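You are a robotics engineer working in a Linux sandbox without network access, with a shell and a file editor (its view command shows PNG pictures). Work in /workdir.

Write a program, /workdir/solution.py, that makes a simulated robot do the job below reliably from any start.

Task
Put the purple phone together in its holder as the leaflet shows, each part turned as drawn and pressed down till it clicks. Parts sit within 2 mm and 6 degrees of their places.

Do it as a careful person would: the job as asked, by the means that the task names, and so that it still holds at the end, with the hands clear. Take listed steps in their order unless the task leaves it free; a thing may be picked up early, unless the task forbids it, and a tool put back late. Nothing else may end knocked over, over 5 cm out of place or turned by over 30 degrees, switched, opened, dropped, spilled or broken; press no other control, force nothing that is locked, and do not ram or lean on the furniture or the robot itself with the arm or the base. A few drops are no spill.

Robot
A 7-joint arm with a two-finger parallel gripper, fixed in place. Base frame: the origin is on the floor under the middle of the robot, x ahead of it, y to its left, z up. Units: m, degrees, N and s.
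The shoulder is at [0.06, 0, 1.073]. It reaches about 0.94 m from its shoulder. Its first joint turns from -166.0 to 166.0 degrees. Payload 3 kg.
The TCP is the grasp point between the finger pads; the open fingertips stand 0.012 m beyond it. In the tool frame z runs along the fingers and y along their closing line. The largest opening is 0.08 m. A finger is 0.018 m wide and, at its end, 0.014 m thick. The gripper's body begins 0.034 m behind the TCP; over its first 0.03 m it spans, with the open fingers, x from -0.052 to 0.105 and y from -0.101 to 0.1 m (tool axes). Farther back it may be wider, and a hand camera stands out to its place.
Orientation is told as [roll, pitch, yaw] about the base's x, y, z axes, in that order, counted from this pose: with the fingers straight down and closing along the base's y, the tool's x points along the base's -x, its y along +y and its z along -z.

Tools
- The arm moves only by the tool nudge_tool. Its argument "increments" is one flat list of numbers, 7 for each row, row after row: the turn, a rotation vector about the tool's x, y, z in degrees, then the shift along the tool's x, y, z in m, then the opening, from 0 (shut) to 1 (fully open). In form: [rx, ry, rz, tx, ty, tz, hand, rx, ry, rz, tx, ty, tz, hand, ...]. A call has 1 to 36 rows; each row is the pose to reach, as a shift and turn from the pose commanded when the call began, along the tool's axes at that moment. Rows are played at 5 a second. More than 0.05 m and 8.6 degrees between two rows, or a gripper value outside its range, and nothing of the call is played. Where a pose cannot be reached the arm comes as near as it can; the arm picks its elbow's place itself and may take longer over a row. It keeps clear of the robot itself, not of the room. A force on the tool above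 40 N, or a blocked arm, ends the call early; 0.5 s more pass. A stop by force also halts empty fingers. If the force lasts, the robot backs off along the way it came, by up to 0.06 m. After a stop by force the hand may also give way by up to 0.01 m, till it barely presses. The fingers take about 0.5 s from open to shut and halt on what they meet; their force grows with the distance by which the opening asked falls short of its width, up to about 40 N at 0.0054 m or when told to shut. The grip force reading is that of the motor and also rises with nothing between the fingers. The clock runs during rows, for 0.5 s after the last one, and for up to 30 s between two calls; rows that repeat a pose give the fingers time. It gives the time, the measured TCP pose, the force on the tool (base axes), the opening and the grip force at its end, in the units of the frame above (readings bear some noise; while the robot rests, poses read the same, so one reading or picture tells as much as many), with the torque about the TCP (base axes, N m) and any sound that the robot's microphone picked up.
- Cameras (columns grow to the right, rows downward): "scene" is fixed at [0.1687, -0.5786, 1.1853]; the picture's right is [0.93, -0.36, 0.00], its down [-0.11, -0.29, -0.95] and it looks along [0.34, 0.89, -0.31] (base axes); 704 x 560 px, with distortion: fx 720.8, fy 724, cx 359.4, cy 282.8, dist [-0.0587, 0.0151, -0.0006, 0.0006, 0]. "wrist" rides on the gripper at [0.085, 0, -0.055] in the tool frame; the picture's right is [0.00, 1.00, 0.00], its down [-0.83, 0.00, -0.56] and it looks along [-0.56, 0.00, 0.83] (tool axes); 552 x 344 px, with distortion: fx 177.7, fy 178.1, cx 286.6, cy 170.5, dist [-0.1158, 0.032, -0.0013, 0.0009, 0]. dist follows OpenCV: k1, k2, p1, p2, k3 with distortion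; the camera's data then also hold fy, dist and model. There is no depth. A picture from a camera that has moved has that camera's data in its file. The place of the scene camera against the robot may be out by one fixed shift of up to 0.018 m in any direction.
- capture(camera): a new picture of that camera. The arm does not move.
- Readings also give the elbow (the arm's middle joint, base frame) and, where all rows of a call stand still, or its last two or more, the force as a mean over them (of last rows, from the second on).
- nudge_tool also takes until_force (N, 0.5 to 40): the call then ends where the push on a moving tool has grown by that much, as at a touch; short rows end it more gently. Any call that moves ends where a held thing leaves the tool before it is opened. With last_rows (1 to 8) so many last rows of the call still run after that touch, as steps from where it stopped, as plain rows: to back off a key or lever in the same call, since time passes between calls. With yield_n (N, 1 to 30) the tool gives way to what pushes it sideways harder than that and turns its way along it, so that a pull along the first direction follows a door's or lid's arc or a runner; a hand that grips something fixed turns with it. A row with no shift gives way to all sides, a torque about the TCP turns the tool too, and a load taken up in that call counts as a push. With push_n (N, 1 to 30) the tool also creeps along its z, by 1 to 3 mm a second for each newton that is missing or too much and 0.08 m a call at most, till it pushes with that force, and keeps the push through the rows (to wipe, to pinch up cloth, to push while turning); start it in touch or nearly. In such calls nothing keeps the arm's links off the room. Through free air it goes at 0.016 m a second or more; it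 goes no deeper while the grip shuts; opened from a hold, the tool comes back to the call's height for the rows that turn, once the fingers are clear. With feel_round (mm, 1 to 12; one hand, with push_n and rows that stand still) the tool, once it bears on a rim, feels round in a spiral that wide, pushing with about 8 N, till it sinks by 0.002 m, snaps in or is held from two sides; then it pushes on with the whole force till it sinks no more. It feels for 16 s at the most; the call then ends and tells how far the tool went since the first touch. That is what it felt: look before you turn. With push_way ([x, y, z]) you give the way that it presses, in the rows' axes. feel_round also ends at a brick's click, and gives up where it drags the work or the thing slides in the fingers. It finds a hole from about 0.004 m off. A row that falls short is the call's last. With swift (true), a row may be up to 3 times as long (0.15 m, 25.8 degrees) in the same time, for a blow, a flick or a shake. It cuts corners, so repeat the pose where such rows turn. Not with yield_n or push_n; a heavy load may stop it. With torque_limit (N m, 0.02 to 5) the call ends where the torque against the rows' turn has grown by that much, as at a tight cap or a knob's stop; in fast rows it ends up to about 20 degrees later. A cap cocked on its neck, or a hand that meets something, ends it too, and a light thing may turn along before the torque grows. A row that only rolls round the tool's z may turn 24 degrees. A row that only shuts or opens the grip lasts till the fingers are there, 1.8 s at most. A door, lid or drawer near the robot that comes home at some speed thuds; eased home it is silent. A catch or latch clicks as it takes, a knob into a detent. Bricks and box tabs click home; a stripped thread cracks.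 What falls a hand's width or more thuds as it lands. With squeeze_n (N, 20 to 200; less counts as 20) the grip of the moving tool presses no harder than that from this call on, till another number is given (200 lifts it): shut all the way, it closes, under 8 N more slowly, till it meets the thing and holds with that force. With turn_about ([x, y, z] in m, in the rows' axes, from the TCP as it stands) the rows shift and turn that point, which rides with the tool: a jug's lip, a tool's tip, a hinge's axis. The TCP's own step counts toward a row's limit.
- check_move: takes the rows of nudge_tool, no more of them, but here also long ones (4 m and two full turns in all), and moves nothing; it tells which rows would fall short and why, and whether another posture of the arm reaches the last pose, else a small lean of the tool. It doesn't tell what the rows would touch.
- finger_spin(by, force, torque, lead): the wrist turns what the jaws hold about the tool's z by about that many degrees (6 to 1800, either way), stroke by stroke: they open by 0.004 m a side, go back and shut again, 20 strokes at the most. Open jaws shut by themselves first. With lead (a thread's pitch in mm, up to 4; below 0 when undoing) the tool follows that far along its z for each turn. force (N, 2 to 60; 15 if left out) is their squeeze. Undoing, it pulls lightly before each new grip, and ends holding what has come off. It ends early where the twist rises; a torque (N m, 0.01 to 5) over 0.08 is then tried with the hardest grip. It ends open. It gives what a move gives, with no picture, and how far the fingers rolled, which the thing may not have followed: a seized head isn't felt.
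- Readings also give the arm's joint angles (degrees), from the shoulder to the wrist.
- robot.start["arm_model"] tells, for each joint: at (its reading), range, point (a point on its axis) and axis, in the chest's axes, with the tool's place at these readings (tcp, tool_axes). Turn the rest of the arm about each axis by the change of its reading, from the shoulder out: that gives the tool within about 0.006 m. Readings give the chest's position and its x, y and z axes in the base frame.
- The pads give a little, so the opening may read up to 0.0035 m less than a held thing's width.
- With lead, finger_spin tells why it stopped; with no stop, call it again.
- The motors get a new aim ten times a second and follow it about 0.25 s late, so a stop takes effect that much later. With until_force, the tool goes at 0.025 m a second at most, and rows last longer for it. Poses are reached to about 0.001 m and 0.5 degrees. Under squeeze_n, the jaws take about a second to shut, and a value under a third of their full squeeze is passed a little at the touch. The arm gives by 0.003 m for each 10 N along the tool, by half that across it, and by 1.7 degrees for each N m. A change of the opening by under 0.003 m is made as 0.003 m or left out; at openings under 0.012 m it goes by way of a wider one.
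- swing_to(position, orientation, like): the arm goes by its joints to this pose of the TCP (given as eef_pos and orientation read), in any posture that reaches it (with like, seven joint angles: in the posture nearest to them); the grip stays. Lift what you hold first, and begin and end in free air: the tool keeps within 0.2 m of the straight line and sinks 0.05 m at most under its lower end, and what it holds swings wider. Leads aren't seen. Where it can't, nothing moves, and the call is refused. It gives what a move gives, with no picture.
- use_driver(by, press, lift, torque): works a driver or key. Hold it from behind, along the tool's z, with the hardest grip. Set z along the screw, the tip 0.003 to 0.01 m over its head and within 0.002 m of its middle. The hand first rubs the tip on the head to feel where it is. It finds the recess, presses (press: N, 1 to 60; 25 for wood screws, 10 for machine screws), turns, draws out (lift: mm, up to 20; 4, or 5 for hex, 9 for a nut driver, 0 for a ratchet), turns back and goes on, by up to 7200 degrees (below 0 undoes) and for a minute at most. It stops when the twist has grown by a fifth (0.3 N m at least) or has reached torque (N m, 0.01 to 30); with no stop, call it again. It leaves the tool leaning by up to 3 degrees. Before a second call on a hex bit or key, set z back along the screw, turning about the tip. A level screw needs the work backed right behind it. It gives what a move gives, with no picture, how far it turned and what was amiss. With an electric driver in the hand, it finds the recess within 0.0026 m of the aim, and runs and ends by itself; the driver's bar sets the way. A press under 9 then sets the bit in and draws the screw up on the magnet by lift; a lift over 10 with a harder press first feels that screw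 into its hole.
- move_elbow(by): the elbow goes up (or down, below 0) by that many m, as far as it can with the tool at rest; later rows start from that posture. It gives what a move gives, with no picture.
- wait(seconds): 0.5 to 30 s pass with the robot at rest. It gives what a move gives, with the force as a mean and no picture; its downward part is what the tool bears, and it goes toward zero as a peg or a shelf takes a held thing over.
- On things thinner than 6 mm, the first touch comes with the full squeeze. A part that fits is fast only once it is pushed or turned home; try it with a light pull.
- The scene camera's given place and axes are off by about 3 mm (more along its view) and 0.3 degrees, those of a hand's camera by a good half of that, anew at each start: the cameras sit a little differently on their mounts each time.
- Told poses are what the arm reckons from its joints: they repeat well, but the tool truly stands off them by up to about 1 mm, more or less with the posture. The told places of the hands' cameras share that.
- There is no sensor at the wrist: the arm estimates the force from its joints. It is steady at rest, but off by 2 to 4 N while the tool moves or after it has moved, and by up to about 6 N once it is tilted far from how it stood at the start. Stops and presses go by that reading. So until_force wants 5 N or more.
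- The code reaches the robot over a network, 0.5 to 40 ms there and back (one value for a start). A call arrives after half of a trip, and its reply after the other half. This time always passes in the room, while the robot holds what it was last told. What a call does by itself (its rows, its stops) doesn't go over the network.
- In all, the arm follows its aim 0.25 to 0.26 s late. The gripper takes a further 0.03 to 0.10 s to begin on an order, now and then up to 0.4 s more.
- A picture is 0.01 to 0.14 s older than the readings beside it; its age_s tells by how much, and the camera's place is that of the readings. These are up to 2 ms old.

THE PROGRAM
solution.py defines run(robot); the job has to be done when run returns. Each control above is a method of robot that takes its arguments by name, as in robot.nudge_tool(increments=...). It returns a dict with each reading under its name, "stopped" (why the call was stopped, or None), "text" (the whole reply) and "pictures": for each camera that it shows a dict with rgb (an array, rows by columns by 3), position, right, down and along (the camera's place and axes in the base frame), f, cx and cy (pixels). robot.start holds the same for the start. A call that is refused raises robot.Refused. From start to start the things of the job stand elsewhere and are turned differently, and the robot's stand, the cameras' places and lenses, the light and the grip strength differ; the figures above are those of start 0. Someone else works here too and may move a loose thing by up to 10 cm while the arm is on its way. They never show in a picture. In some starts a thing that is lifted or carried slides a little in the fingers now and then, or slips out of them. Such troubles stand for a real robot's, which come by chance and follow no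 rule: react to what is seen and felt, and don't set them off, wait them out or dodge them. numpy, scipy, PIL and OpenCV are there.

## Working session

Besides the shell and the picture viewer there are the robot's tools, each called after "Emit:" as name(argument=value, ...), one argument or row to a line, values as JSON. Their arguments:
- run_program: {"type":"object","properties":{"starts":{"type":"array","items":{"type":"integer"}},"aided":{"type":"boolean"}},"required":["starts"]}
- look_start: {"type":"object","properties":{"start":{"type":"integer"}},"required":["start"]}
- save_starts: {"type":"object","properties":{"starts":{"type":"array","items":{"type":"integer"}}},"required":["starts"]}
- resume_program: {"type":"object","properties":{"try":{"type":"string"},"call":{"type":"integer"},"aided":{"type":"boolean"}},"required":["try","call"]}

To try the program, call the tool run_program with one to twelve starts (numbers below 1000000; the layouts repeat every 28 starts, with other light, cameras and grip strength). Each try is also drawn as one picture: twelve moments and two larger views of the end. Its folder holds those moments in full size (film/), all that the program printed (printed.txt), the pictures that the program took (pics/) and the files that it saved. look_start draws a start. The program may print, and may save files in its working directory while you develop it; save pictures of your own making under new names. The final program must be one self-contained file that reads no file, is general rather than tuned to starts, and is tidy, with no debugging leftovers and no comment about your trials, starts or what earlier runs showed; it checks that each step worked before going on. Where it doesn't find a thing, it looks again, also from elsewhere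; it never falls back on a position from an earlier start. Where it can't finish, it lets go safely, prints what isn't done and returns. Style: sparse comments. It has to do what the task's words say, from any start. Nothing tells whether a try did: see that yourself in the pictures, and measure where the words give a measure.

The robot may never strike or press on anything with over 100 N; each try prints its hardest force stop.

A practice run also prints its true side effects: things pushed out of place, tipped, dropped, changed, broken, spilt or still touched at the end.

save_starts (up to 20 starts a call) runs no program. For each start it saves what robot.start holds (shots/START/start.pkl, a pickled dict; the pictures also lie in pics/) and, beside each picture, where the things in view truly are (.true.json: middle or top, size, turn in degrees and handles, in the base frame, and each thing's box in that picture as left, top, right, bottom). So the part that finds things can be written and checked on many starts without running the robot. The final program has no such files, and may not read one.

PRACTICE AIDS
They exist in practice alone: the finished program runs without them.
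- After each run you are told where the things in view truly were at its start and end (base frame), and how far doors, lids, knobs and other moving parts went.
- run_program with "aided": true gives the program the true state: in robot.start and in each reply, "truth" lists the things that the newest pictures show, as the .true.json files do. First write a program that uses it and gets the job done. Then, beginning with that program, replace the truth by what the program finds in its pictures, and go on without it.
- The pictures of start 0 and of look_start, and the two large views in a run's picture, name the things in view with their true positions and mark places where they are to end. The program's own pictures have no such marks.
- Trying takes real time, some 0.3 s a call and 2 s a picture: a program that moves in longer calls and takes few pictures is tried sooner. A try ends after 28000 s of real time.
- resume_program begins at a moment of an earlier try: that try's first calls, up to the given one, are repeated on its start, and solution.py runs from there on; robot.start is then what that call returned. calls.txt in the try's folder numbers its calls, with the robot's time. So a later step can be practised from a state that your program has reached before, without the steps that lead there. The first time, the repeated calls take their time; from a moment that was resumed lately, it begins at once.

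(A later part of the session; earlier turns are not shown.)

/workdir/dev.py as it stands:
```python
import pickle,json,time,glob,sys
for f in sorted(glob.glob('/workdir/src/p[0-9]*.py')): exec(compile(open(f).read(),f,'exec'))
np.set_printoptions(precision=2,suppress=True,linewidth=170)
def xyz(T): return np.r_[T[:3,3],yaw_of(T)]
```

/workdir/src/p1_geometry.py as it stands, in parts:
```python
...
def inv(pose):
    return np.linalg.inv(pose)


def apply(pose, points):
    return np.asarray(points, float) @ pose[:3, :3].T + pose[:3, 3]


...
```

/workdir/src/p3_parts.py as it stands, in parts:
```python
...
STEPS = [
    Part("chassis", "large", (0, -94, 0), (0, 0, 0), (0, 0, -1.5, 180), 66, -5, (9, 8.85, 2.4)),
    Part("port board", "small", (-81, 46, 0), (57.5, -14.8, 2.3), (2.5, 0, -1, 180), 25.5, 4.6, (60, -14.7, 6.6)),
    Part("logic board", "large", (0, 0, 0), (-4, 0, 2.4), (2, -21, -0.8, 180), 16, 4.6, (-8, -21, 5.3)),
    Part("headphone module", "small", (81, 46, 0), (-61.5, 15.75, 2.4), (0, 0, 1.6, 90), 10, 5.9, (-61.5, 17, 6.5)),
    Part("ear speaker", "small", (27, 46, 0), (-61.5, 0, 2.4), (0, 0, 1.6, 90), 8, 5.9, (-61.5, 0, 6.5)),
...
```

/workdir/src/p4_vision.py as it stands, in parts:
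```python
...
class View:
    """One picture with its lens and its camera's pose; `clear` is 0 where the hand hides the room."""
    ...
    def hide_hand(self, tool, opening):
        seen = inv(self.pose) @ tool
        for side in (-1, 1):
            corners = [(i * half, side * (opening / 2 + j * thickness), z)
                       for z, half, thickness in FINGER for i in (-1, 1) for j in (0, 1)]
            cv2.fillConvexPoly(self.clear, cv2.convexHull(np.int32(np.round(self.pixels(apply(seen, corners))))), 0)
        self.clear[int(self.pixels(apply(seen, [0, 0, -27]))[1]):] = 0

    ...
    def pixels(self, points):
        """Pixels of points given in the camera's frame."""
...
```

Emit:
run_program(
  starts=[13],
  aided=true,
)

```text
start 13: the program ran to its end; ended at 781 s after 679 calls; force stops 0; side effects: none; picture: runs/015_start13/film.png
truly, at the start (base frame, m): phone chassis middle [0.519, 0.583, 0.755], turned -96.0 degrees; logic board middle [0.612, 0.574, 0.753], turned -96.0 degrees; port board middle [0.669, 0.198, 0.753], turned -91.0 degrees; selfie camera middle [0.668, 0.144, 0.753], turned -91.0 degrees; ear speaker middle [0.667, 0.09, 0.753], turned -91.0 degrees; headphone module middle [0.666, 0.036, 0.753], turned -91.0 degrees; speaker block middle [0.619, 0.199, 0.754], turned -91.0 degrees; coin motor middle [0.618, 0.145, 0.753], turned -91.0 degrees; wide camera middle [0.617, 0.091, 0.753], turned -91.0 degrees; zoom camera middle [0.616, 0.037, 0.753], turned -91.0 degrees; square shield middle [0.567, 0.2, 0.752], turned -91.0 degrees; long shield middle [0.566, 0.146, 0.752], turned -91.0 degrees; micro sim middle [0.565, 0.092, 0.751], turned -91.0 degrees; memory card middle [0.564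, 0.038, 0.751], turned -91.0 degrees; link board middle [0.515, 0.201, 0.752], turned -91.0 degrees; pouch battery middle [0.73, 0.17, 0.753], turned -91.0 degrees
truly, at the end (base frame, m): phone chassis middle [0.675, 0.36, 0.758], turned -90.0 degrees; speaker block middle [0.684, 0.302, 0.758], turned -91.0 degrees; micro sim middle [0.601, 0.349, 0.74], turned 126.0 degrees; link board middle [0.654, 0.294, 0.76], turned -105.0 degrees; back shell middle [0.672, 0.365, 0.764], turned -90.0 degrees; camera bezel middle [0.661, 0.397, 0.768], turned -89.0 degrees; large parts rest middle [0.61, 0.574, 0.748], turned -96.0 degrees; small parts rest middle [0.622, 0.118, 0.748], turned -91.0 degrees; phone leaflet middle [0.971, 0.431, 0.873], turned -86.0 degrees
 0.2  -0.12] [-3.14 -1.56  5.13]
 354   release 49.4 [-0.38  0.01  2.45  0.12]
 356   placed [-3.09  0.33  0.03  0.65] 0.29 truth None
 366   press False 8 [(11.1, 5), (11.0, 8), (10.8, 13), (10.7, 16), (10.6, 21), (10.6, 23), (10.5, 26), (10.4, 31)] [-4.15 -2.57 30.  ] [-0.83 -1.24]
 368 charging coil
 370   search [1.41 2.11 0.   0.  ] 0.89
 371   refine [ 1.    1.56 -0.31 -0.05] 0.69 [728.75  62.98 751.18 -90.73] None
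 372    settle 3 [ 0.18  0.15  0.08 -0.   -0.3  -0.03] [-0.44 -1.04 -1.24]
 373   gripped 37.6 37.1 19.3 [-0.12  0.15  0.08  0.   -0.3  -0.03] pitch 0.0 592.71 [-17.7, 51.5, 25.7, 94.7, -30.7, 40.9, -66.2]
 375   held 37.1 [-0.7  -0.25  0.4   0.  ] 0.42 truth None
 386    settle 8 [ 0.3  -0.01 -0.27 -0.1   0.1   0.09] [-1.59  0.28  2.03]
 386   release 37.1 [ 0.32 -0.    2.29 -0.09]
 389   placed [-0.33  0.4   0.01 -0.08] 0.41 truth None
 401   press False 7.9 [(9.0, 2), (8.6, 6), (8.3, 10), (8.2, 13), (8.1, 16), (8.0, 21), (7.9, 24), (7.8, 30), (7.7, 33)] [-3.31 -2.74 32.87] [-0.32 -1.42]
 403 back shell
 406   search [11.63 -2.58  0.    0.  ] 0.32
 407   refine [ 6.48  2.59  0.13 -0.02] 0.12 [706.81 557.56 751.62 -95.62] None
 408    settle 1 [-0.17  0.12 -0.06  0.18  0.    0.17] [-1.27 -0.77 -0.6 ]
 409   gripped 66 65.7 20.5 [ 0.23 -0.04 -0.22 -0.09  0.    0.23] pitch -24.0 699.51 [17.8, 77.9, 35.3, 53.5, -21.0, 40.2, -47.1]
 411   held 65.7 [-0.54 -0.13  0.61 -0.  ] 0.01 truth None
 425    settle 8 [-0.53 -0.   -0.24  0.03  0.    0.07] [ 0.09 -1.23  2.13]
 425   release 65.7 [-0.38  0.05  1.83 -0.07]
 430   placed [-1.86  0.28  0.1  -1.35] 0.09 truth None
 452   press False 9.5 [(13.2, 8), (13.1, 11), (13.0, 14), (12.9, 19), (12.8, 22), (12.4, 25), (12.0, 30), (11.9, 34)] [-5.32 -0.62 35.71] [-1.33 -0.68]
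 454 camera bezel
 456   search [ 2.  -0.5  0.   0. ] 0.84
 456   refine [ 1.75 -0.22 -0.24 -0.24] 0.69 [513.29  93.34 751.24  -0.93] None
 458    settle 3 [ 0.04  0.39 -0.06  0.2   0.    0.27] [-1.18 -0.78 -0.81]
 458   gripped 17 16.0 20.2 [ 0.45  0.05 -0.06  0.    0.2   0.17] pitch 0.0 387.6 [-18.7, 28.2, 23.8, 139.9, -39.1, 17.6, -48.7]
 462   held 16.0 [ 0.02  2.3  -0.56  0.  ] 0.84 truth None
 475    settle 8 [ 0.04  0.1  -1.26 -0.3  -0.4   0.09] [-0.59  3.42 15.79]
 475   release 16.1 [-0.16  0.05  2.66 -0.09]
 478   placed [ 0.33 -0.54 -0.    0.18] 0.1 truth None
 498   press False 11.6 [(14.8, 5), (14.6, 8), (14.0, 10), (13.6, 14), (13.5, 17), (13.3, 21), (13.1, 24), (13.1, 27), (12.9, 31)] [-2.44 -0.93 30.22] [-1.62  1.24]
```

```bash
cd /workdir && cut -c1-230 runs/015_start13/printed.txt | head -190
```

```text
   1 scene [675. 360. 754. -90.] 0.8
   2 survey [677. 358. 754. -90.] 0.78
   3 survey [676.86 358.62 754.   -89.99] 0.84
   4   touch 759.07 [-0.33 -0.36 -0.05]
   4   touch 757.17 [-0.56 -1.95  0.25]
   4   touch 756.17 [-0.47 -1.94 -0.33]
   4   touch 754.77 [-0.99 -1.46 -0.56]
   5   touch 754.28 [-2.24 -2.37  3.14]
  33 calibrated [674.82 359.82 754.28 -89.89] [-1.21 -2.03  0.    0.    0.    0.1  -0.98 -1.17 -0.28  0.43  0.36 -0.04] 0.52
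  38 small [624.27 116.73 751.48 -91.89] 0.82
  38 small [619.86 119.28 751.48 -90.69] 0.62
  38 large [611.42 574.71 751.48 -95.89] 0.82
  39 large [609.33 573.63 751.48 -95.6 ] 0.75
  39 chassis
  40   search [-0.    2.58  0.    0.  ] 0.8
  41   refine [-0.96  2.79 -0.01  0.22] 0.36 [518.65 583.48 751.48 -95.38] (array([519., 583., 755.]), -96.0, 0)
  42    settle 3 [-0.45 -0.31 -0.12 -0.1   0.1   0.02] [-1.14 -1.86 -0.57]
  43   gripped 66 65.5 20.5 [ 0.19 -0.22  0.18  0.1  -0.3  -0.08] pitch 0.0 662.0 [30.3, 64.7, 31.2, 71.4, -35.6, 53.1, -16.7]
  45   held 65.5 [-0.36 -0.35  0.03  0.  ] 0.23 truth (array([-0.02, -0.11,  3.33]), np.float64(-0.12038264692236567), 0)
  50    settle 8 [ 0.16  0.04  0.01 -0.3   0.1  -0.12] [ 0.42 -0.05 -1.1 ]
  50   release 65.5 [ 0.18 -0.09  1.39  0.12]
  51   placed [-0.19 -0.28 -0.45  0.06] 0.33 truth (array([-0.18,  0.18,  2.52]), np.float64(-0.10618648887373183), 0)
  56   press False 2.4 [(3.1, 0), (2.0, 4), (1.8, 8), (1.5, 12), (1.5, 16), (1.3, 20), (1.1, 24), (1.1, 28), (1.0, 32)] [-5.08 -3.6  30.65] [-0.36 -0.61]
  59 phone [-0.04 -0.1   0.37 -0.05] 0.5
  59 port board
  60   search [1.  2.5 0.  0. ] 0.76
  61   refine [ 1.2   2.11  0.07 -0.58] 0.57 [668.92 198.5  751.56 -91.27] (array([669., 198., 753.]), -91.0, 0)
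  62    settle 1 [-0.19  0.17 -0.34 -0.1   0.2   0.23] [-0.95 -0.07 -1.46]
  62   gripped 25.5 24.4 19.5 [ 0.25  0.19 -0.44  0.1   0.2   0.23] pitch 0.0 561.63 [-12.3, 49.5, 31.9, 102.3, -39.1, 39.8, -46.8]
  63   held 24.4 [-1.49 -0.35  0.14 -0.  ] 0.45 truth (array([0.31, 0.19, 3.04]), np.float64(0.1663846257317374), 5)
  64    settle 1 [ 0.15  0.19  0.12  0.1  -0.    0.22] [-0.38 -0.3  -1.01]
  64   release 24.4 [ 0.15 -0.17  2.77 -0.22]
  65   placed [-0.07 -0.43  0.01 -0.44] 0.47 truth (array([-0.65,  0.02,  2.22]), np.float64(-0.05632938844875923), 0)
  67    >> None snap [] [-2.1, 52.3, 32.3, 95.2, -37.6, 43.3, -42.0]
  67   press True 6.6 [(7.6, 4), (7.1, 7), (6.4, 10)] [-1.85 -0.76  8.88] [-0.55  0.48]
  68 logic board
  69   search [11.56  2.89  0.    0.  ] 0.41
  70   refine [11.32  2.71 -0.05 -0.35] 0.05 [610.92 562.09 751.43 -95.95] (array([612., 574., 753.]), -96.0, 0)
  71    settle 1 [-0.12  0.04 -0.47 -0.1  -0.    0.05] [ 0.3  -0.62  0.05]
  71   gripped 16 15.1 19.2 [ 0.16 -0.14 -0.33  0.1   0.   -0.05] pitch 0.0 692.69 [29.8, 71.4, 30.4, 56.8, -33.8, 59.4, -24.9]
  73   held 15.1 [ 0.68  0.6  -0.48  0.  ] 0.1 truth (array([-11.9 ,  -0.25,   1.28]), np.float64(0.9512717274594849), 0)
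  79    settle 8 [ 0.48  0.25  0.08  0.   -0.    0.31] [-1.69 -1.   -0.78]
  79   release 15.1 [ 0.6  -0.24  2.55 -0.31]
  80   placed [-0.72  0.01 -0.03 -0.84] 0.08 truth (array([-11.13,   0.29,   1.12]), np.float64(-0.05632938844875923), 1)
  85   press False 5.3 [(6.7, 4), (6.6, 8), (6.6, 11), (6.5, 17), (6.4, 20), (6.3, 25), (6.2, 29), (6.2, 34)] [-6.99 -3.41 33.69] [-0.15 -0.28]
  90 phone [-0.17  0.27 -0.19  0.17] 0.02
  90 headphone module
  91   search [1.5 1.5 0.  0. ] 0.92
  92   refine [ 1.53  1.72  0.05 -0.02] 0.93 [666.58  36.18 751.53 -90.71] (array([666.,  36., 753.]), -91.0, 0)
  92    settle 1 [-0.22 -0.38 -0.47 -0.1  -0.2   0.19] [-0.52 -0.32 -0.5 ]
  92   gripped 10 8.8 28.1 [-0.55 -0.23 -0.37 -0.   -0.1   0.29] pitch 0.0 529.44 [-14.3, 40.4, 17.1, 111.7, -21.6, 30.9, 18.5]
  94   held 8.8 [ 0.14  2.15  0.3  -0.  ] 0.75 truth (array([-0.62, -0.43,  2.77]), np.float64(-0.19497417279823992), 2)
  99    settle 8 [-0.16  0.25 -1.52 -0.2   0.3   0.06] [-1.24 -1.35 18.92]
  99   release 8.8 [-0.29  0.08  3.05 -0.06]
 101   placed [ 1.19 -1.51 -0.01 -0.41] 0.21 truth (array([ 1.38, -1.42,  5.12]), np.float64(-0.05632938844875923), 12)
 107   press False 6.5 [(11.0, 6), (10.9, 9), (10.7, 13), (10.6, 16), (10.6, 21), (10.5, 24), (10.5, 29), (10.4, 31)] [-3.59 -1.   34.16] [-1.33  0.21]
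 108 ear speaker
 109   search [1.5 2.  0.  0. ] 0.88
 110   refine [ 1.56  2.02 -0.48 -0.6 ] 0.91 [667.53  90.15 751.01 -91.28] (array([667.,  90., 753.]), -91.0, 0)
 110    settle 1 [ 0.23  0.05  0.41 -0.   -0.1  -0.08] [-0.79 -1.1   0.25]
 111   gripped 8 7.0 21.6 [-0.05  0.21  0.31 -0.1  -0.   -0.08] pitch 0.0 535.37 [-9.1, 41.3, 17.1, 110.2, -21.9, 31.5, 24.0]
 113   held 7.0 [-0.08  0.25 -0.06 -0.  ] 0.54 truth (array([ 0.2 , -0.77,  2.09]), np.float64(-0.015716168813938225), 0)
 117    settle 8 [-0.17  0.53 -1.2   0.2   0.1  -0.06] [ 0.5   0.89 15.71]
 117   release 7.2 [-0.49  0.14  3.42  0.06]
 119   placed [0.43 1.41 0.01 0.09] 0.61 truth (array([ 0.37, -1.67,  4.12]), np.float64(-0.05632938844875923), 1)
 124   press False 6.5 [(10.9, 7), (10.8, 10), (10.7, 13), (10.6, 18), (10.4, 21), (10.3, 24), (10.3, 29), (10.2, 32)] [-7.91 -5.03 33.2 ] [-0.74  1.13]
 125 selfie camera
 126   search [1.5 2.  0.  0. ] 0.9
 127   refine [ 1.44  2.07 -0.02 -0.18] 0.8 [668.23 144.26 751.47 -90.86] (array([668., 144., 753.]), -91.0, 0)
 127    settle 1 [ 0.13 -0.17 -0.33  0.1   0.1   0.24] [-0.69  0.05  0.66]
 128   gripped 9 8.1 21.4 [-0.19  0.15 -0.43  0.1   0.1   0.24] pitch 0.0 546.81 [-2.6, 42.4, 15.9, 107.6, -20.1, 32.8, 27.5]
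 130   held 8.1 [ 0.3  -0.33 -0.03  0.  ] 0.08 truth (array([-0.31, -0.04,  2.83]), np.float64(-0.1359944433070126), 0)
 135    settle 8 [-0.06 -0.28 -0.9   0.   -0.1  -0.18] [-1.58  0.39  3.87]
 135   release 8.1 [0.28 0.08 3.18 0.18]
 137   placed [-1.34  0.22  0.   -0.33] 0.16 truth (array([-2.65,  1.34,  3.12]), np.float64(-0.05632938844875923), 46)
 143   press False 6.7 [(11.0, 6), (10.6, 9), (10.3, 14), (10.0, 18), (9.8, 21), (9.8, 25), (9.7, 29), (9.6, 33)] [-8.07 -5.24 32.99] [-0.43 -0.75]
 144 coin motor
 146   search [1. 2. 0. 0.] 0.95
 147   refine [ 0.7   1.75 -0.31  0.  ] 0.71 [617.93 145.61 751.17 -90.68] (array([618., 145., 753.]), -91.0, 0)
 148    settle 3 [ 0.51  0.09  0.17  0.    0.4  -0.28] [-1.11  0.72 -0.35]
 148   gripped 9 7.8 29.3 [-0.18 -0.24  0.07  0.3  -0.1   0.12] pitch 0.0 499.49 [-18.0, 41.3, 30.4, 117.1, -38.5, 32.1, -49.3]
 150   held 7.8 [-0.91 -0.25  0.11  0.  ] 0.18 truth (array([-0.22, -0.31,  3.03]), np.float64(-1.2158001756144046), 14)
 151    settle 1 [ 0.19 -0.05  0.1  -0.    0.1  -0.16] [-0.09 -0.54 -1.13]
 151   release 7.8 [0.21 0.04 1.58 0.16]
 152   placed [ 0.13  0.69  0.   -0.  ] 0.2 truth (array([-0.61,  0.62,  1.22]), np.float64(-1.0563293884487592), 0)
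 154    >> None snap [] [0.4, 57.0, 30.9, 85.0, -35.7, 47.9, -46.0]
 154   press True 6.3 [(7.2, 2), (6.1, 6)] [-2.38 -1.4   5.06] [-0.41  0.48]
 155 speaker block
 156   search [1. 2. 0. 0.] 0.88
 156   refine [ 0.48  2.13 -0.86  0.03] 0.59 [618.95 199.82 750.62 -90.66] (array([619., 199., 754.]), -91.0, 0)
 157    settle 1 [ 0.02 -0.27  0.32  0.1  -0.2   0.14] [-0.37 -0.93 -0.1 ]
 157   gripped 16 15.0 21.0 [-0.06 -0.3   0.31 -0.1  -0.2   0.14] pitch 0.0 514.61 [-12.5, 43.2, 30.9, 113.6, -39.0, 33.7, -44.2]
 159   held 15.0 [-0.95 -0.38  0.96  0.  ] 0.65 truth (array([ 0.2 , -0.23,  4.08]), np.float64(-0.14123761564600557), 1)
 164    settle 8 [ 0.36  0.65  0.01  0.1  -0.2   0.22] [-1.27 -0.07 -0.8 ]
 164   release 15.0 [ 0.31 -0.62  2.54 -0.22]
 165   placed [ 0.16  0.62  0.01 -0.33] 0.49 truth (array([-0.02,  0.92,  2.12]), np.float64(-0.05632938844875923), 0)
 167    >> None snap [] [-1.0, 55.1, 32.0, 89.2, -36.8, 46.5, -44.2]
 167   press True 7.6 [(8.1, 1), (6.9, 5)] [-3.25 -1.24  4.05] [-0.22  0.78]
 168 square shield
 169   search [0.5 2.  0.  0. ] 0.77
 170   refine [ 0.6   1.78 -0.37 -0.2 ] 0.63 [566.61 200.32 751.11 -90.89] (array([567., 200., 752.]), -91.0, 0)
 170    settle 1 [-0.37  0.21 -0.39 -0.2  -0.1   0.31] [-0.57  0.03 -0.82]
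 171   gripped 19 17.5 18.5 [ 0.29  0.26 -0.39  0.2  -0.1   0.31] pitch 0.0 468.55 [-13.1, 38.4, 31.1, 123.5, -41.3, 28.9, -39.0]
 173   held 17.5 [ 0.96  0.08 -0.13  0.  ] 0.04 truth (array([ 0.3 , -0.47,  4.69]), np.float64(0.7913848539640895), 16)
 182    settle 8 [-0.14  0.33 -0.63  0.   -0.1   0.25] [-0.67 -1.68  4.98]
 182   release 17.5 [-0.17 -0.33  2.03 -0.25]
 184   placed [ 3.58 -0.9  -0.01 -0.36] 0.21 truth (array([ 3.88, -1.69,  2.02]), np.float64(0.9436706115512408), 24)
 191   press False 6.6 [(11.8, 8), (11.6, 13), (11.5, 15), (11.4, 20), (11.4, 24), (11.2, 26), (11.1, 31)] [-5.91 -0.64 32.34] [-0.81 -0.82]
 192 zoom camera
 193   search [1.  1.5 0.  0. ] 0.93
 194   refine [ 0.73  1.35  0.04 -0.37] 0.69 [616.22  37.59 751.52 -91.06] (array([616.,  37., 753.]), -91.0, 0)
 194    settle 1 [-0.21 -0.07  0.52 -0.3  -0.1   0.34] [ 0.37 -0.24 -0.17]
 195   gripped 10 8.8 27.6 [ 0.24 -0.01  0.42  0.3  -0.1   0.34] pitch 0.0 481.48 [-27.9, 38.7, 28.9, 121.1, -37.8, 29.5, -59.1]
 197   held 8.8 [-0.98 -0.43  0.03  0.  ] 0.36 truth (array([ 0.05, -0.33,  2.28]), np.float64(-0.2415859231916926), 1)
 203    settle 8 [-0.33 -0.24 -1.2   0.3  -0.3  -0.09] [ 0.35 -0.96 21.73]
 203   release 8.8 [-0.39  0.32  3.54  0.08]
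 205   placed [-0.   -1.22  0.    0.04] 0.07 truth (array([-1.14, -0.68,  2.02]), np.float64(1.9436706115512408), 10)
 212   press False 8.6 [(10.7, 5), (10.6, 8), (10.5, 13), (10.5, 15), (10.3, 20), (10.2, 24), (10.1, 27), (10.1, 32)] [-3.87 -2.84 31.31] [-0.93 -1.12]
 212 wide camera
 213   search [1.5 2.  0.  0. ] 0.9
 214   refine [ 1.37  2.1  -0.39 -0.07] 0.9 [617.62  90.93 751.09 -90.75] (array([617.,  91., 753.]), -91.0, 0)
 215    settle 2 [ 0.02  0.33  0.09 -0.   -0.1  -0.15] [-0.5   0.44 -0.62]
 215   gripped 12 11.1 20.8 [ 0.34  0.   -0.01 -0.1  -0.   -0.15] pitch 0.0 484.62 [-4.6, 34.8, 12.4, 122.1, -17.1, 24.5, 21.8]
 217   held 11.1 [-0.31 -0.53 -0.05  0.  ] 0.21 truth (array([-0.67, -0.06,  3.6 ]), np.float64(-0.045994295640667815), 3)
 223    settle 8 [ 0.26  0.16 -0.6   0.   -0.2   0.11] [-0.14 -1.88  3.47]
 223   release 11.1 [-0.16 -0.22  2.52 -0.11]
 225   placed [-0.54  0.07 -0.    0.6 ] 0.45 truth (array([-0.15, -0.68,  2.02]), np.float64(-1.0563293884487592), 7)
 232   press False 8.4 [(10.6, 5), (10.5, 8), (10.4, 14), (10.3, 16), (10.3, 20), (10.1, 25), (10.0, 28), (10.0, 33)] [-6.27 -3.72 33.05] [-0.82  0.95]
 232 memory card
 233   search [0.5 1.5 0.  0. ] 0.95
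 234   refine [ 0.57  1.33 -0.27 -0.7 ] 0.82 [564.21  38.37 751.22 -91.38] (array([564.,  38., 751.]), -91.0, 0)
 235    settle 1 [ 0.27 -0.01 -0.38  0.1   0.1   0.22] [ 1.1  -0.61 -0.87]
 235   gripped 11 9.4 22.3 [-0.18 -0.11  0.51 -0.1   0.1   0.22] pitch 0.0 430.8 [-25.9, 32.9, 25.6, 131.6, -38.1, 22.4, -56.5]
 237   held 9.4 [-0.04 -0.07  0.01  0.  ] 0.15 truth (array([-0.25, -0.  ,  1.68]), np.float64(0.08252675995373693), 13)
 242    settle 8 [-0.02 -0.25 -0.7  -0.   -0.2   0.04] [-1.1   0.08 -0.56]
 242   release 9.4 [-0.05  0.25  4.42 -0.04]
 243   placed [ 0.4   0.02 -0.01 -0.6 ] 0.61 truth (array([-0.15,  0.24, -0.78]), np.float64(-0.05632938844875923), 4)
 252   press False 6.4 [(7.1, 1), (6.9, 6), (6.7, 9), (6.6, 15), (6.5, 19), (6.4, 22), (6.4, 28), (6.3, 31), (6.2, 37)] [-5.61 -5.49 37.06] [-0.36 -0.14]
 253 micro sim
 254   search [0.5 1.5 0.  0. ] 0.92
 254   refine [ 0.11  1.66 -0.79  0.18] 0.79 [565.2   92.83 750.69 -90.5 ] (array([565.,  92., 751.]), -91.0, 0)
 255    settle 1 [ 0.22 -0.11 -0.41 -0.   -0.1  -0.2 ] [-0.96 -0.7   0.03]
 255   gripped 12 11.1 17.1 [-0.31 -0.11 -0.41  0.   -0.1  -0.2 ] pitch 0.0 438.28 [-20.9, 33.9, 26.5, 130.0, -38.1, 23.7, -52.4]
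 257   held 11.1 [-1.14 -0.23 -0.07  0.  ] 0.44 truth (array([ 0.99, -0.23,  1.21]), np.float64(0.10297061665929164), 1)
 258    settle 1 [-0.08 -0.16  0.2   0.1   0.3   0.16] [-0.2  -1.05  1.97]
 258   release 11.1 [-0.02  0.18  2.6  -0.16]
 259   placed [ 1.29 -0.47 -0.   -0.13] 0.42 truth (array([ 0.35, -0.74,  0.22]), np.float64(-1.0563293884487592), 4)
 268   press False 6.4 [(7.2, 2), (7.1, 7), (6.9, 12), (6.9, 15), (6.7, 20), (6.7, 23), (6.6, 27), (6.5, 33)] [-4.47 -3.99 31.33] [ 0.05 -0.36]
 269 long shield
 270   search [0.5 2.  0.  0. ] 0.73
 271   refine [ 0.24  1.74 -0.62 -0.21] 0.72 [565.92 146.69 750.86 -90.9 ] (array([566., 146., 752.]), -91.0, 0)
 271    settle 1 [ 0.39  0.12  0.36  0.1  -0.1   0.1 ] [-1.48  1.45 -0.84]
 272   gripped 12 10.8 19.9 [-0.37  0.09  0.25 -0.1  -0.1   0.1 ] pitch 0.0 448.53 [-16.0, 35.0, 27.2, 127.9, -38.1, 24.9, -46.8]
 274   held 10.8 [-0.48 -0.34  0.28 -0.  ] 0.27 truth (array([0.69, 0.68, 2.44]), np.float64(-0.10249708720695594), 8)
 283    settle 8 [-0.15 -0.22 -0.8   0.    0.1   0.05] [-2.   -2.75  5.17]
 283   release 10.8 [-0.12  0.22  3.17 -0.05]
 284   placed [-0.47  0.32 -0.02  0.62] 0.54 truth (array([0.85, 0.29, 1.52]), np.float64(0.9436706115512408), 4)
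 293   press False 6.5 [(8.8, 5), (8.6, 10), (8.4, 13), (8.3, 17), (8.2, 22), (8.1, 26), (8.0, 30), (8.0, 34)] [-6.22 -2.47 32.63] [ 0.04 -0.69]
 294 link board
 295   search [1.  2.5 0.  0. ] 0.93
 295   refine [ 0.86  2.69 -0.68 -0.08] 0.92 [515.51 200.68 750.8  -90.77] (array([515., 201., 752.]), -91.0, 0)
 296    settle 3 [-0.69 -0.11  0.2  -0.1  -0.1   0.23] [-0.41 -1.39 -1.52]
 297   gripped 15 13.8 20.1 [-0.13 -0.5  -0.08  0.4   0.1  -0.07] pitch 0.0 421.68 [8.8, 28.6, 12.2, 135.1, -18.8, 18.1, 38.2]
 299   held 13.8 [0.02 1.92 0.29 0.  ] 0.4 truth (array([-0.03, -0.38,  2.91]), np.float64(-0.23309416271578698), 11)
 301    settle 2 [-0.14  0.04 -0.15  0.1   0.2  -0.18] [-0.62 -0.84  0.63]
 301   release 13.8 [-0.02  0.1   3.41  0.18]
 303   placed [ 0.22 -1.5  -0.    1.15] 0.46 truth (array([ 0.35,  0.23, -0.38]), np.float64(0.9436706115512408), 3)
 312   press False 6.2 [(6.3, 1), (5.9, 4), (5.7, 9), (5.7, 13), (5.6, 17), (5.3, 22), (5.2, 26), (5.1, 31)] [-5.49 -3.82 29.5 ] [-0.02 -0.14]
 313 pouch battery
 314   search [1.41 2.11 0.   0.  ] 0.93
 315   refine [ 1.08  1.84 -0.19 -0.16] 0.82 [730.32 170.88 751.29 -90.84] (array([730., 170., 753.]), -91.0, 0)
 316    settle 3 [-0.52 -0.17 -0.41  0.1  -0.   -0.04] [-0.72  0.37  0.02]
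 316   gripped 37.6 37.1 19.3 [-0.48 -0.01 -0.21 -0.1  -0.   -0.04] pitch 0.0 611.68 [-9.5, 54.7, 28.2, 89.0, -33.2, 44.7, -56.6]
 318   held 37.1 [-1.07 -0.57 -0.4  -0.  ] 0.63 truth (array([0.86, 0.1 , 1.91]), np.float64(-0.15541086590964426), 1)
 326    settle 8 [-0.   -0.24  0.08 -0.    0.    0.1 ] [-2.03 -0.23  2.38]
 326   release 37.1 [-0.    0.24  2.71 -0.1 ]
 329   placed [-0.15 -0.03  0.1   0.09] 0.68 truth (array([-0.12,  0.42,  2.02]), np.float64(-0.05632938844875923), 1)
 337   press False 6.8 [(8.0, 4), (7.9, 7), (7.8, 12), (7.7, 16), (7.4, 19), (7.3, 23), (7.2, 27), (7.2, 31)] [-6.96 -4.2  29.47] [-0.22 -1.12]
 338 antenna cover
 340   search [-2.5  1.   0.   0. ] 0.8
 341   refine [-2.43  0.78 -0.35 -0.34] 0.82 [514.61 146.77 751.13 178.98] None
 342    settle 2 [ 0.31 -0.07  0.63 -0.2  -0.3   0.07] [-0.8   0.39 -0.77]
 342   gripped 50 49.3 19.8 [-0.02 -0.34  0.53  0.1  -0.3   0.08] pitch 0.0 401.2 [3.8, 26.2, 11.0, 139.2, -18.1, 15.5, 32.2]
 344   held 49.3 [-1.3  -0.06  0.53  0.  ] 0.33 truth None
 354    settle 8 [-0.44 -0.01 -1.04 -0.    0.2  -0.12] [-3.14 -1.56  5.13]
 354   release 49.4 [-0.38  0.01  2.45  0.12]
 356   placed [-3.09  0.33  0.03  0.65] 0.29 truth None
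 366   press False 8 [(11.1, 5), (11.0, 8), (10.8, 13), (10.7, 16), (10.6, 21), (10.6, 23), (10.5, 26), (10.4, 31)] [-4.15 -2.57 30.  ] [-0.83 -1.24]
 368 charging coil
 370   search [1.41 2.11 0.   0.  ] 0.89
```

View /workdir/runs/015_start13/film.png

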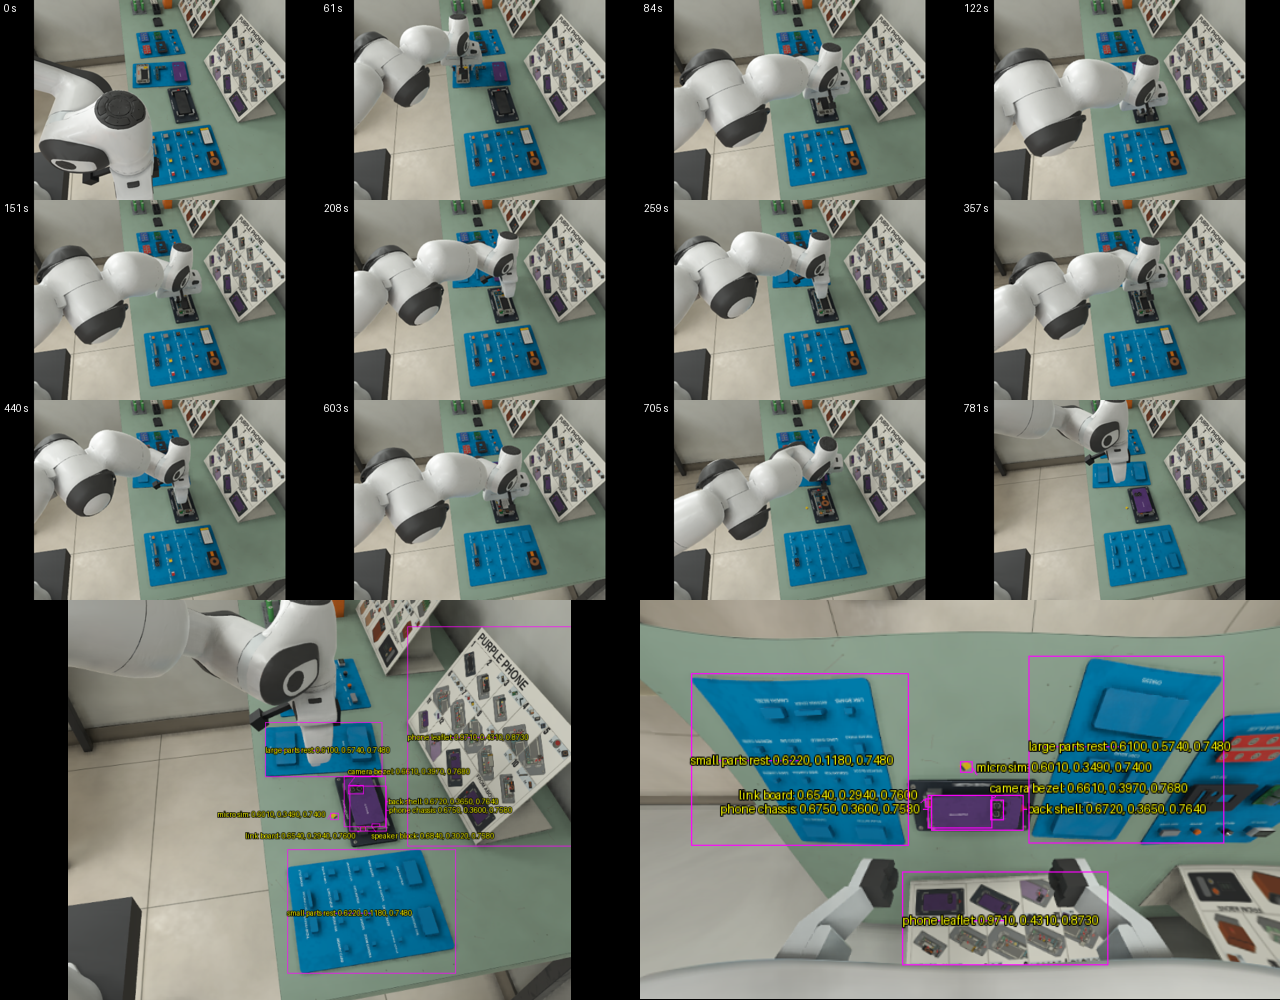

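```bash
cd /workdir && cat >> dev.py <<'EOF'
def load(run):
    out=[]
    with open(glob.glob(f'/workdir/runs/{run}*')[0]+'/pics.pkl','rb') as f:
        while True:
            try: d=pickle.load(f)
            except EOFError: return out
            v=View(d['pic'],d['mount']); v.hide_hand(d['tool'],d['width']); v.__dict__.update({k:d[k] for k in d if k!='pic'}); out.append(v)
def outline(im,v,shape,pose,z,off=(0,0),col=(255,0,255)):
    for x,y,a,b,r,foot,top,_ in shape:
        t=np.radians(np.arange(0,360,15)+7.5); pts=np.c_[x+np.sign(np.cos(t))*(a/2-r)+r*np.cos(t),y+np.sign(np.sin(t))*(b/2-r)+r*np.sin(t),t*0+top]
        pts=np.concatenate([np.linspace(p,q,4) for p,q in zip(pts,np.roll(pts,-1,0))])
        uv=(v.pixels(apply(inv(v.pose)@pose,pts))-off+.5)*z-.5; cv2.polylines(im,[np.int32(uv*16)],True,col,1,cv2.LINE_AA,4)
def tile(v,crop=(0,0,552,344),z=1.5,over=(),label=None):
    im=cv2.resize(v.rgb[crop[1]:crop[3],crop[0]:crop[2]],None,fx=z,fy=z,interpolation=cv2.INTER_CUBIC); im=(255*np.clip(im/255,0,1)**(1/1.5)).astype(np.uint8).copy()
    for shape,pose in over: outline(im,v,shape,pose,z,crop[:2])
    cv2.putText(im,label or v.tag,(4,14),0,0.5,(255,255,0),1); return im
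def sheet(ims,n=2,out='tmp/sheet.png'):
    ims=list(ims)
    while len(ims)%n: ims.append(ims[0]*0)
    cv2.imwrite(out,np.vstack([np.hstack(ims[k:k+n]) for k in range(0,len(ims),n)])[...,::-1])
PART={p.name:p for p in STEPS}
EOF
python3 - <<'EOF'
from dev import *
V=load('015')
sheet([tile(v) for v in V if v.tag in('survey','logic board over','logic board pre','back shell over','back shell pre','back shell held','chassis over')][1:]+[tile(V[2])])
EOF
```

```text
(no output)
```

View /workdir/tmp/sheet.png

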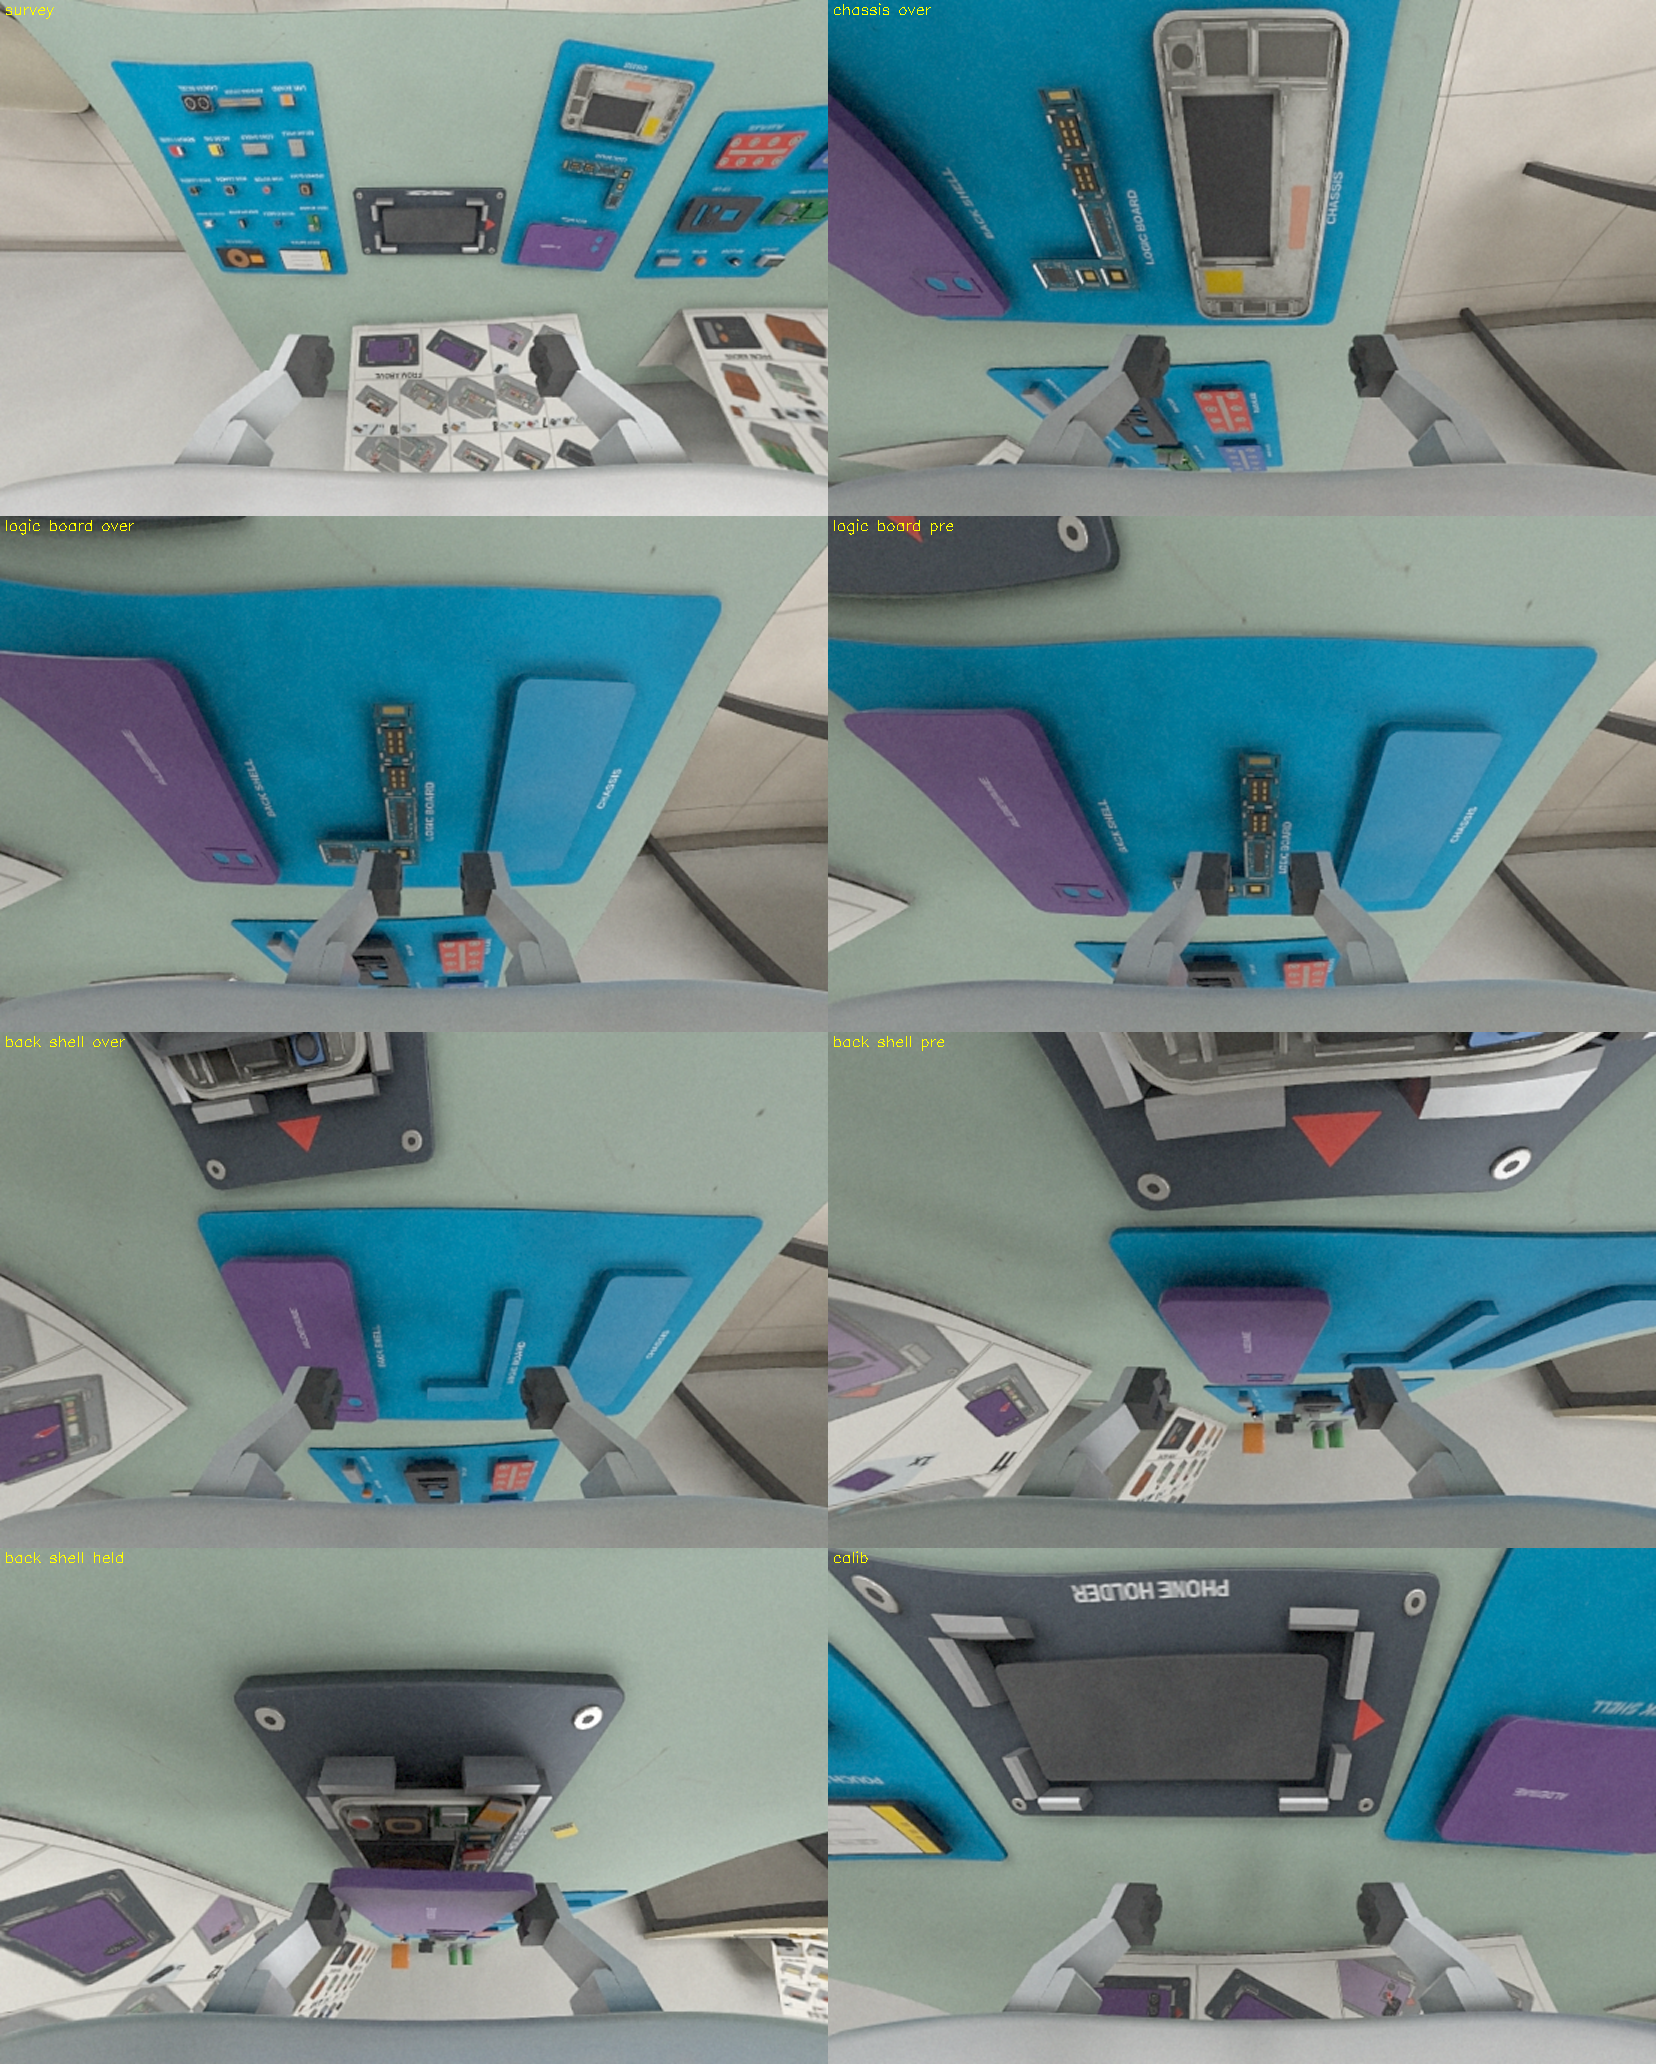

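```bash
cd /workdir && python3 - <<'EOF'
from dev import *
V=load('015')
sheet([tile(v,(236,170,346,260),4) for v in V if v.tag.endswith('held')],4)
EOF
```

```text
(no output)
```

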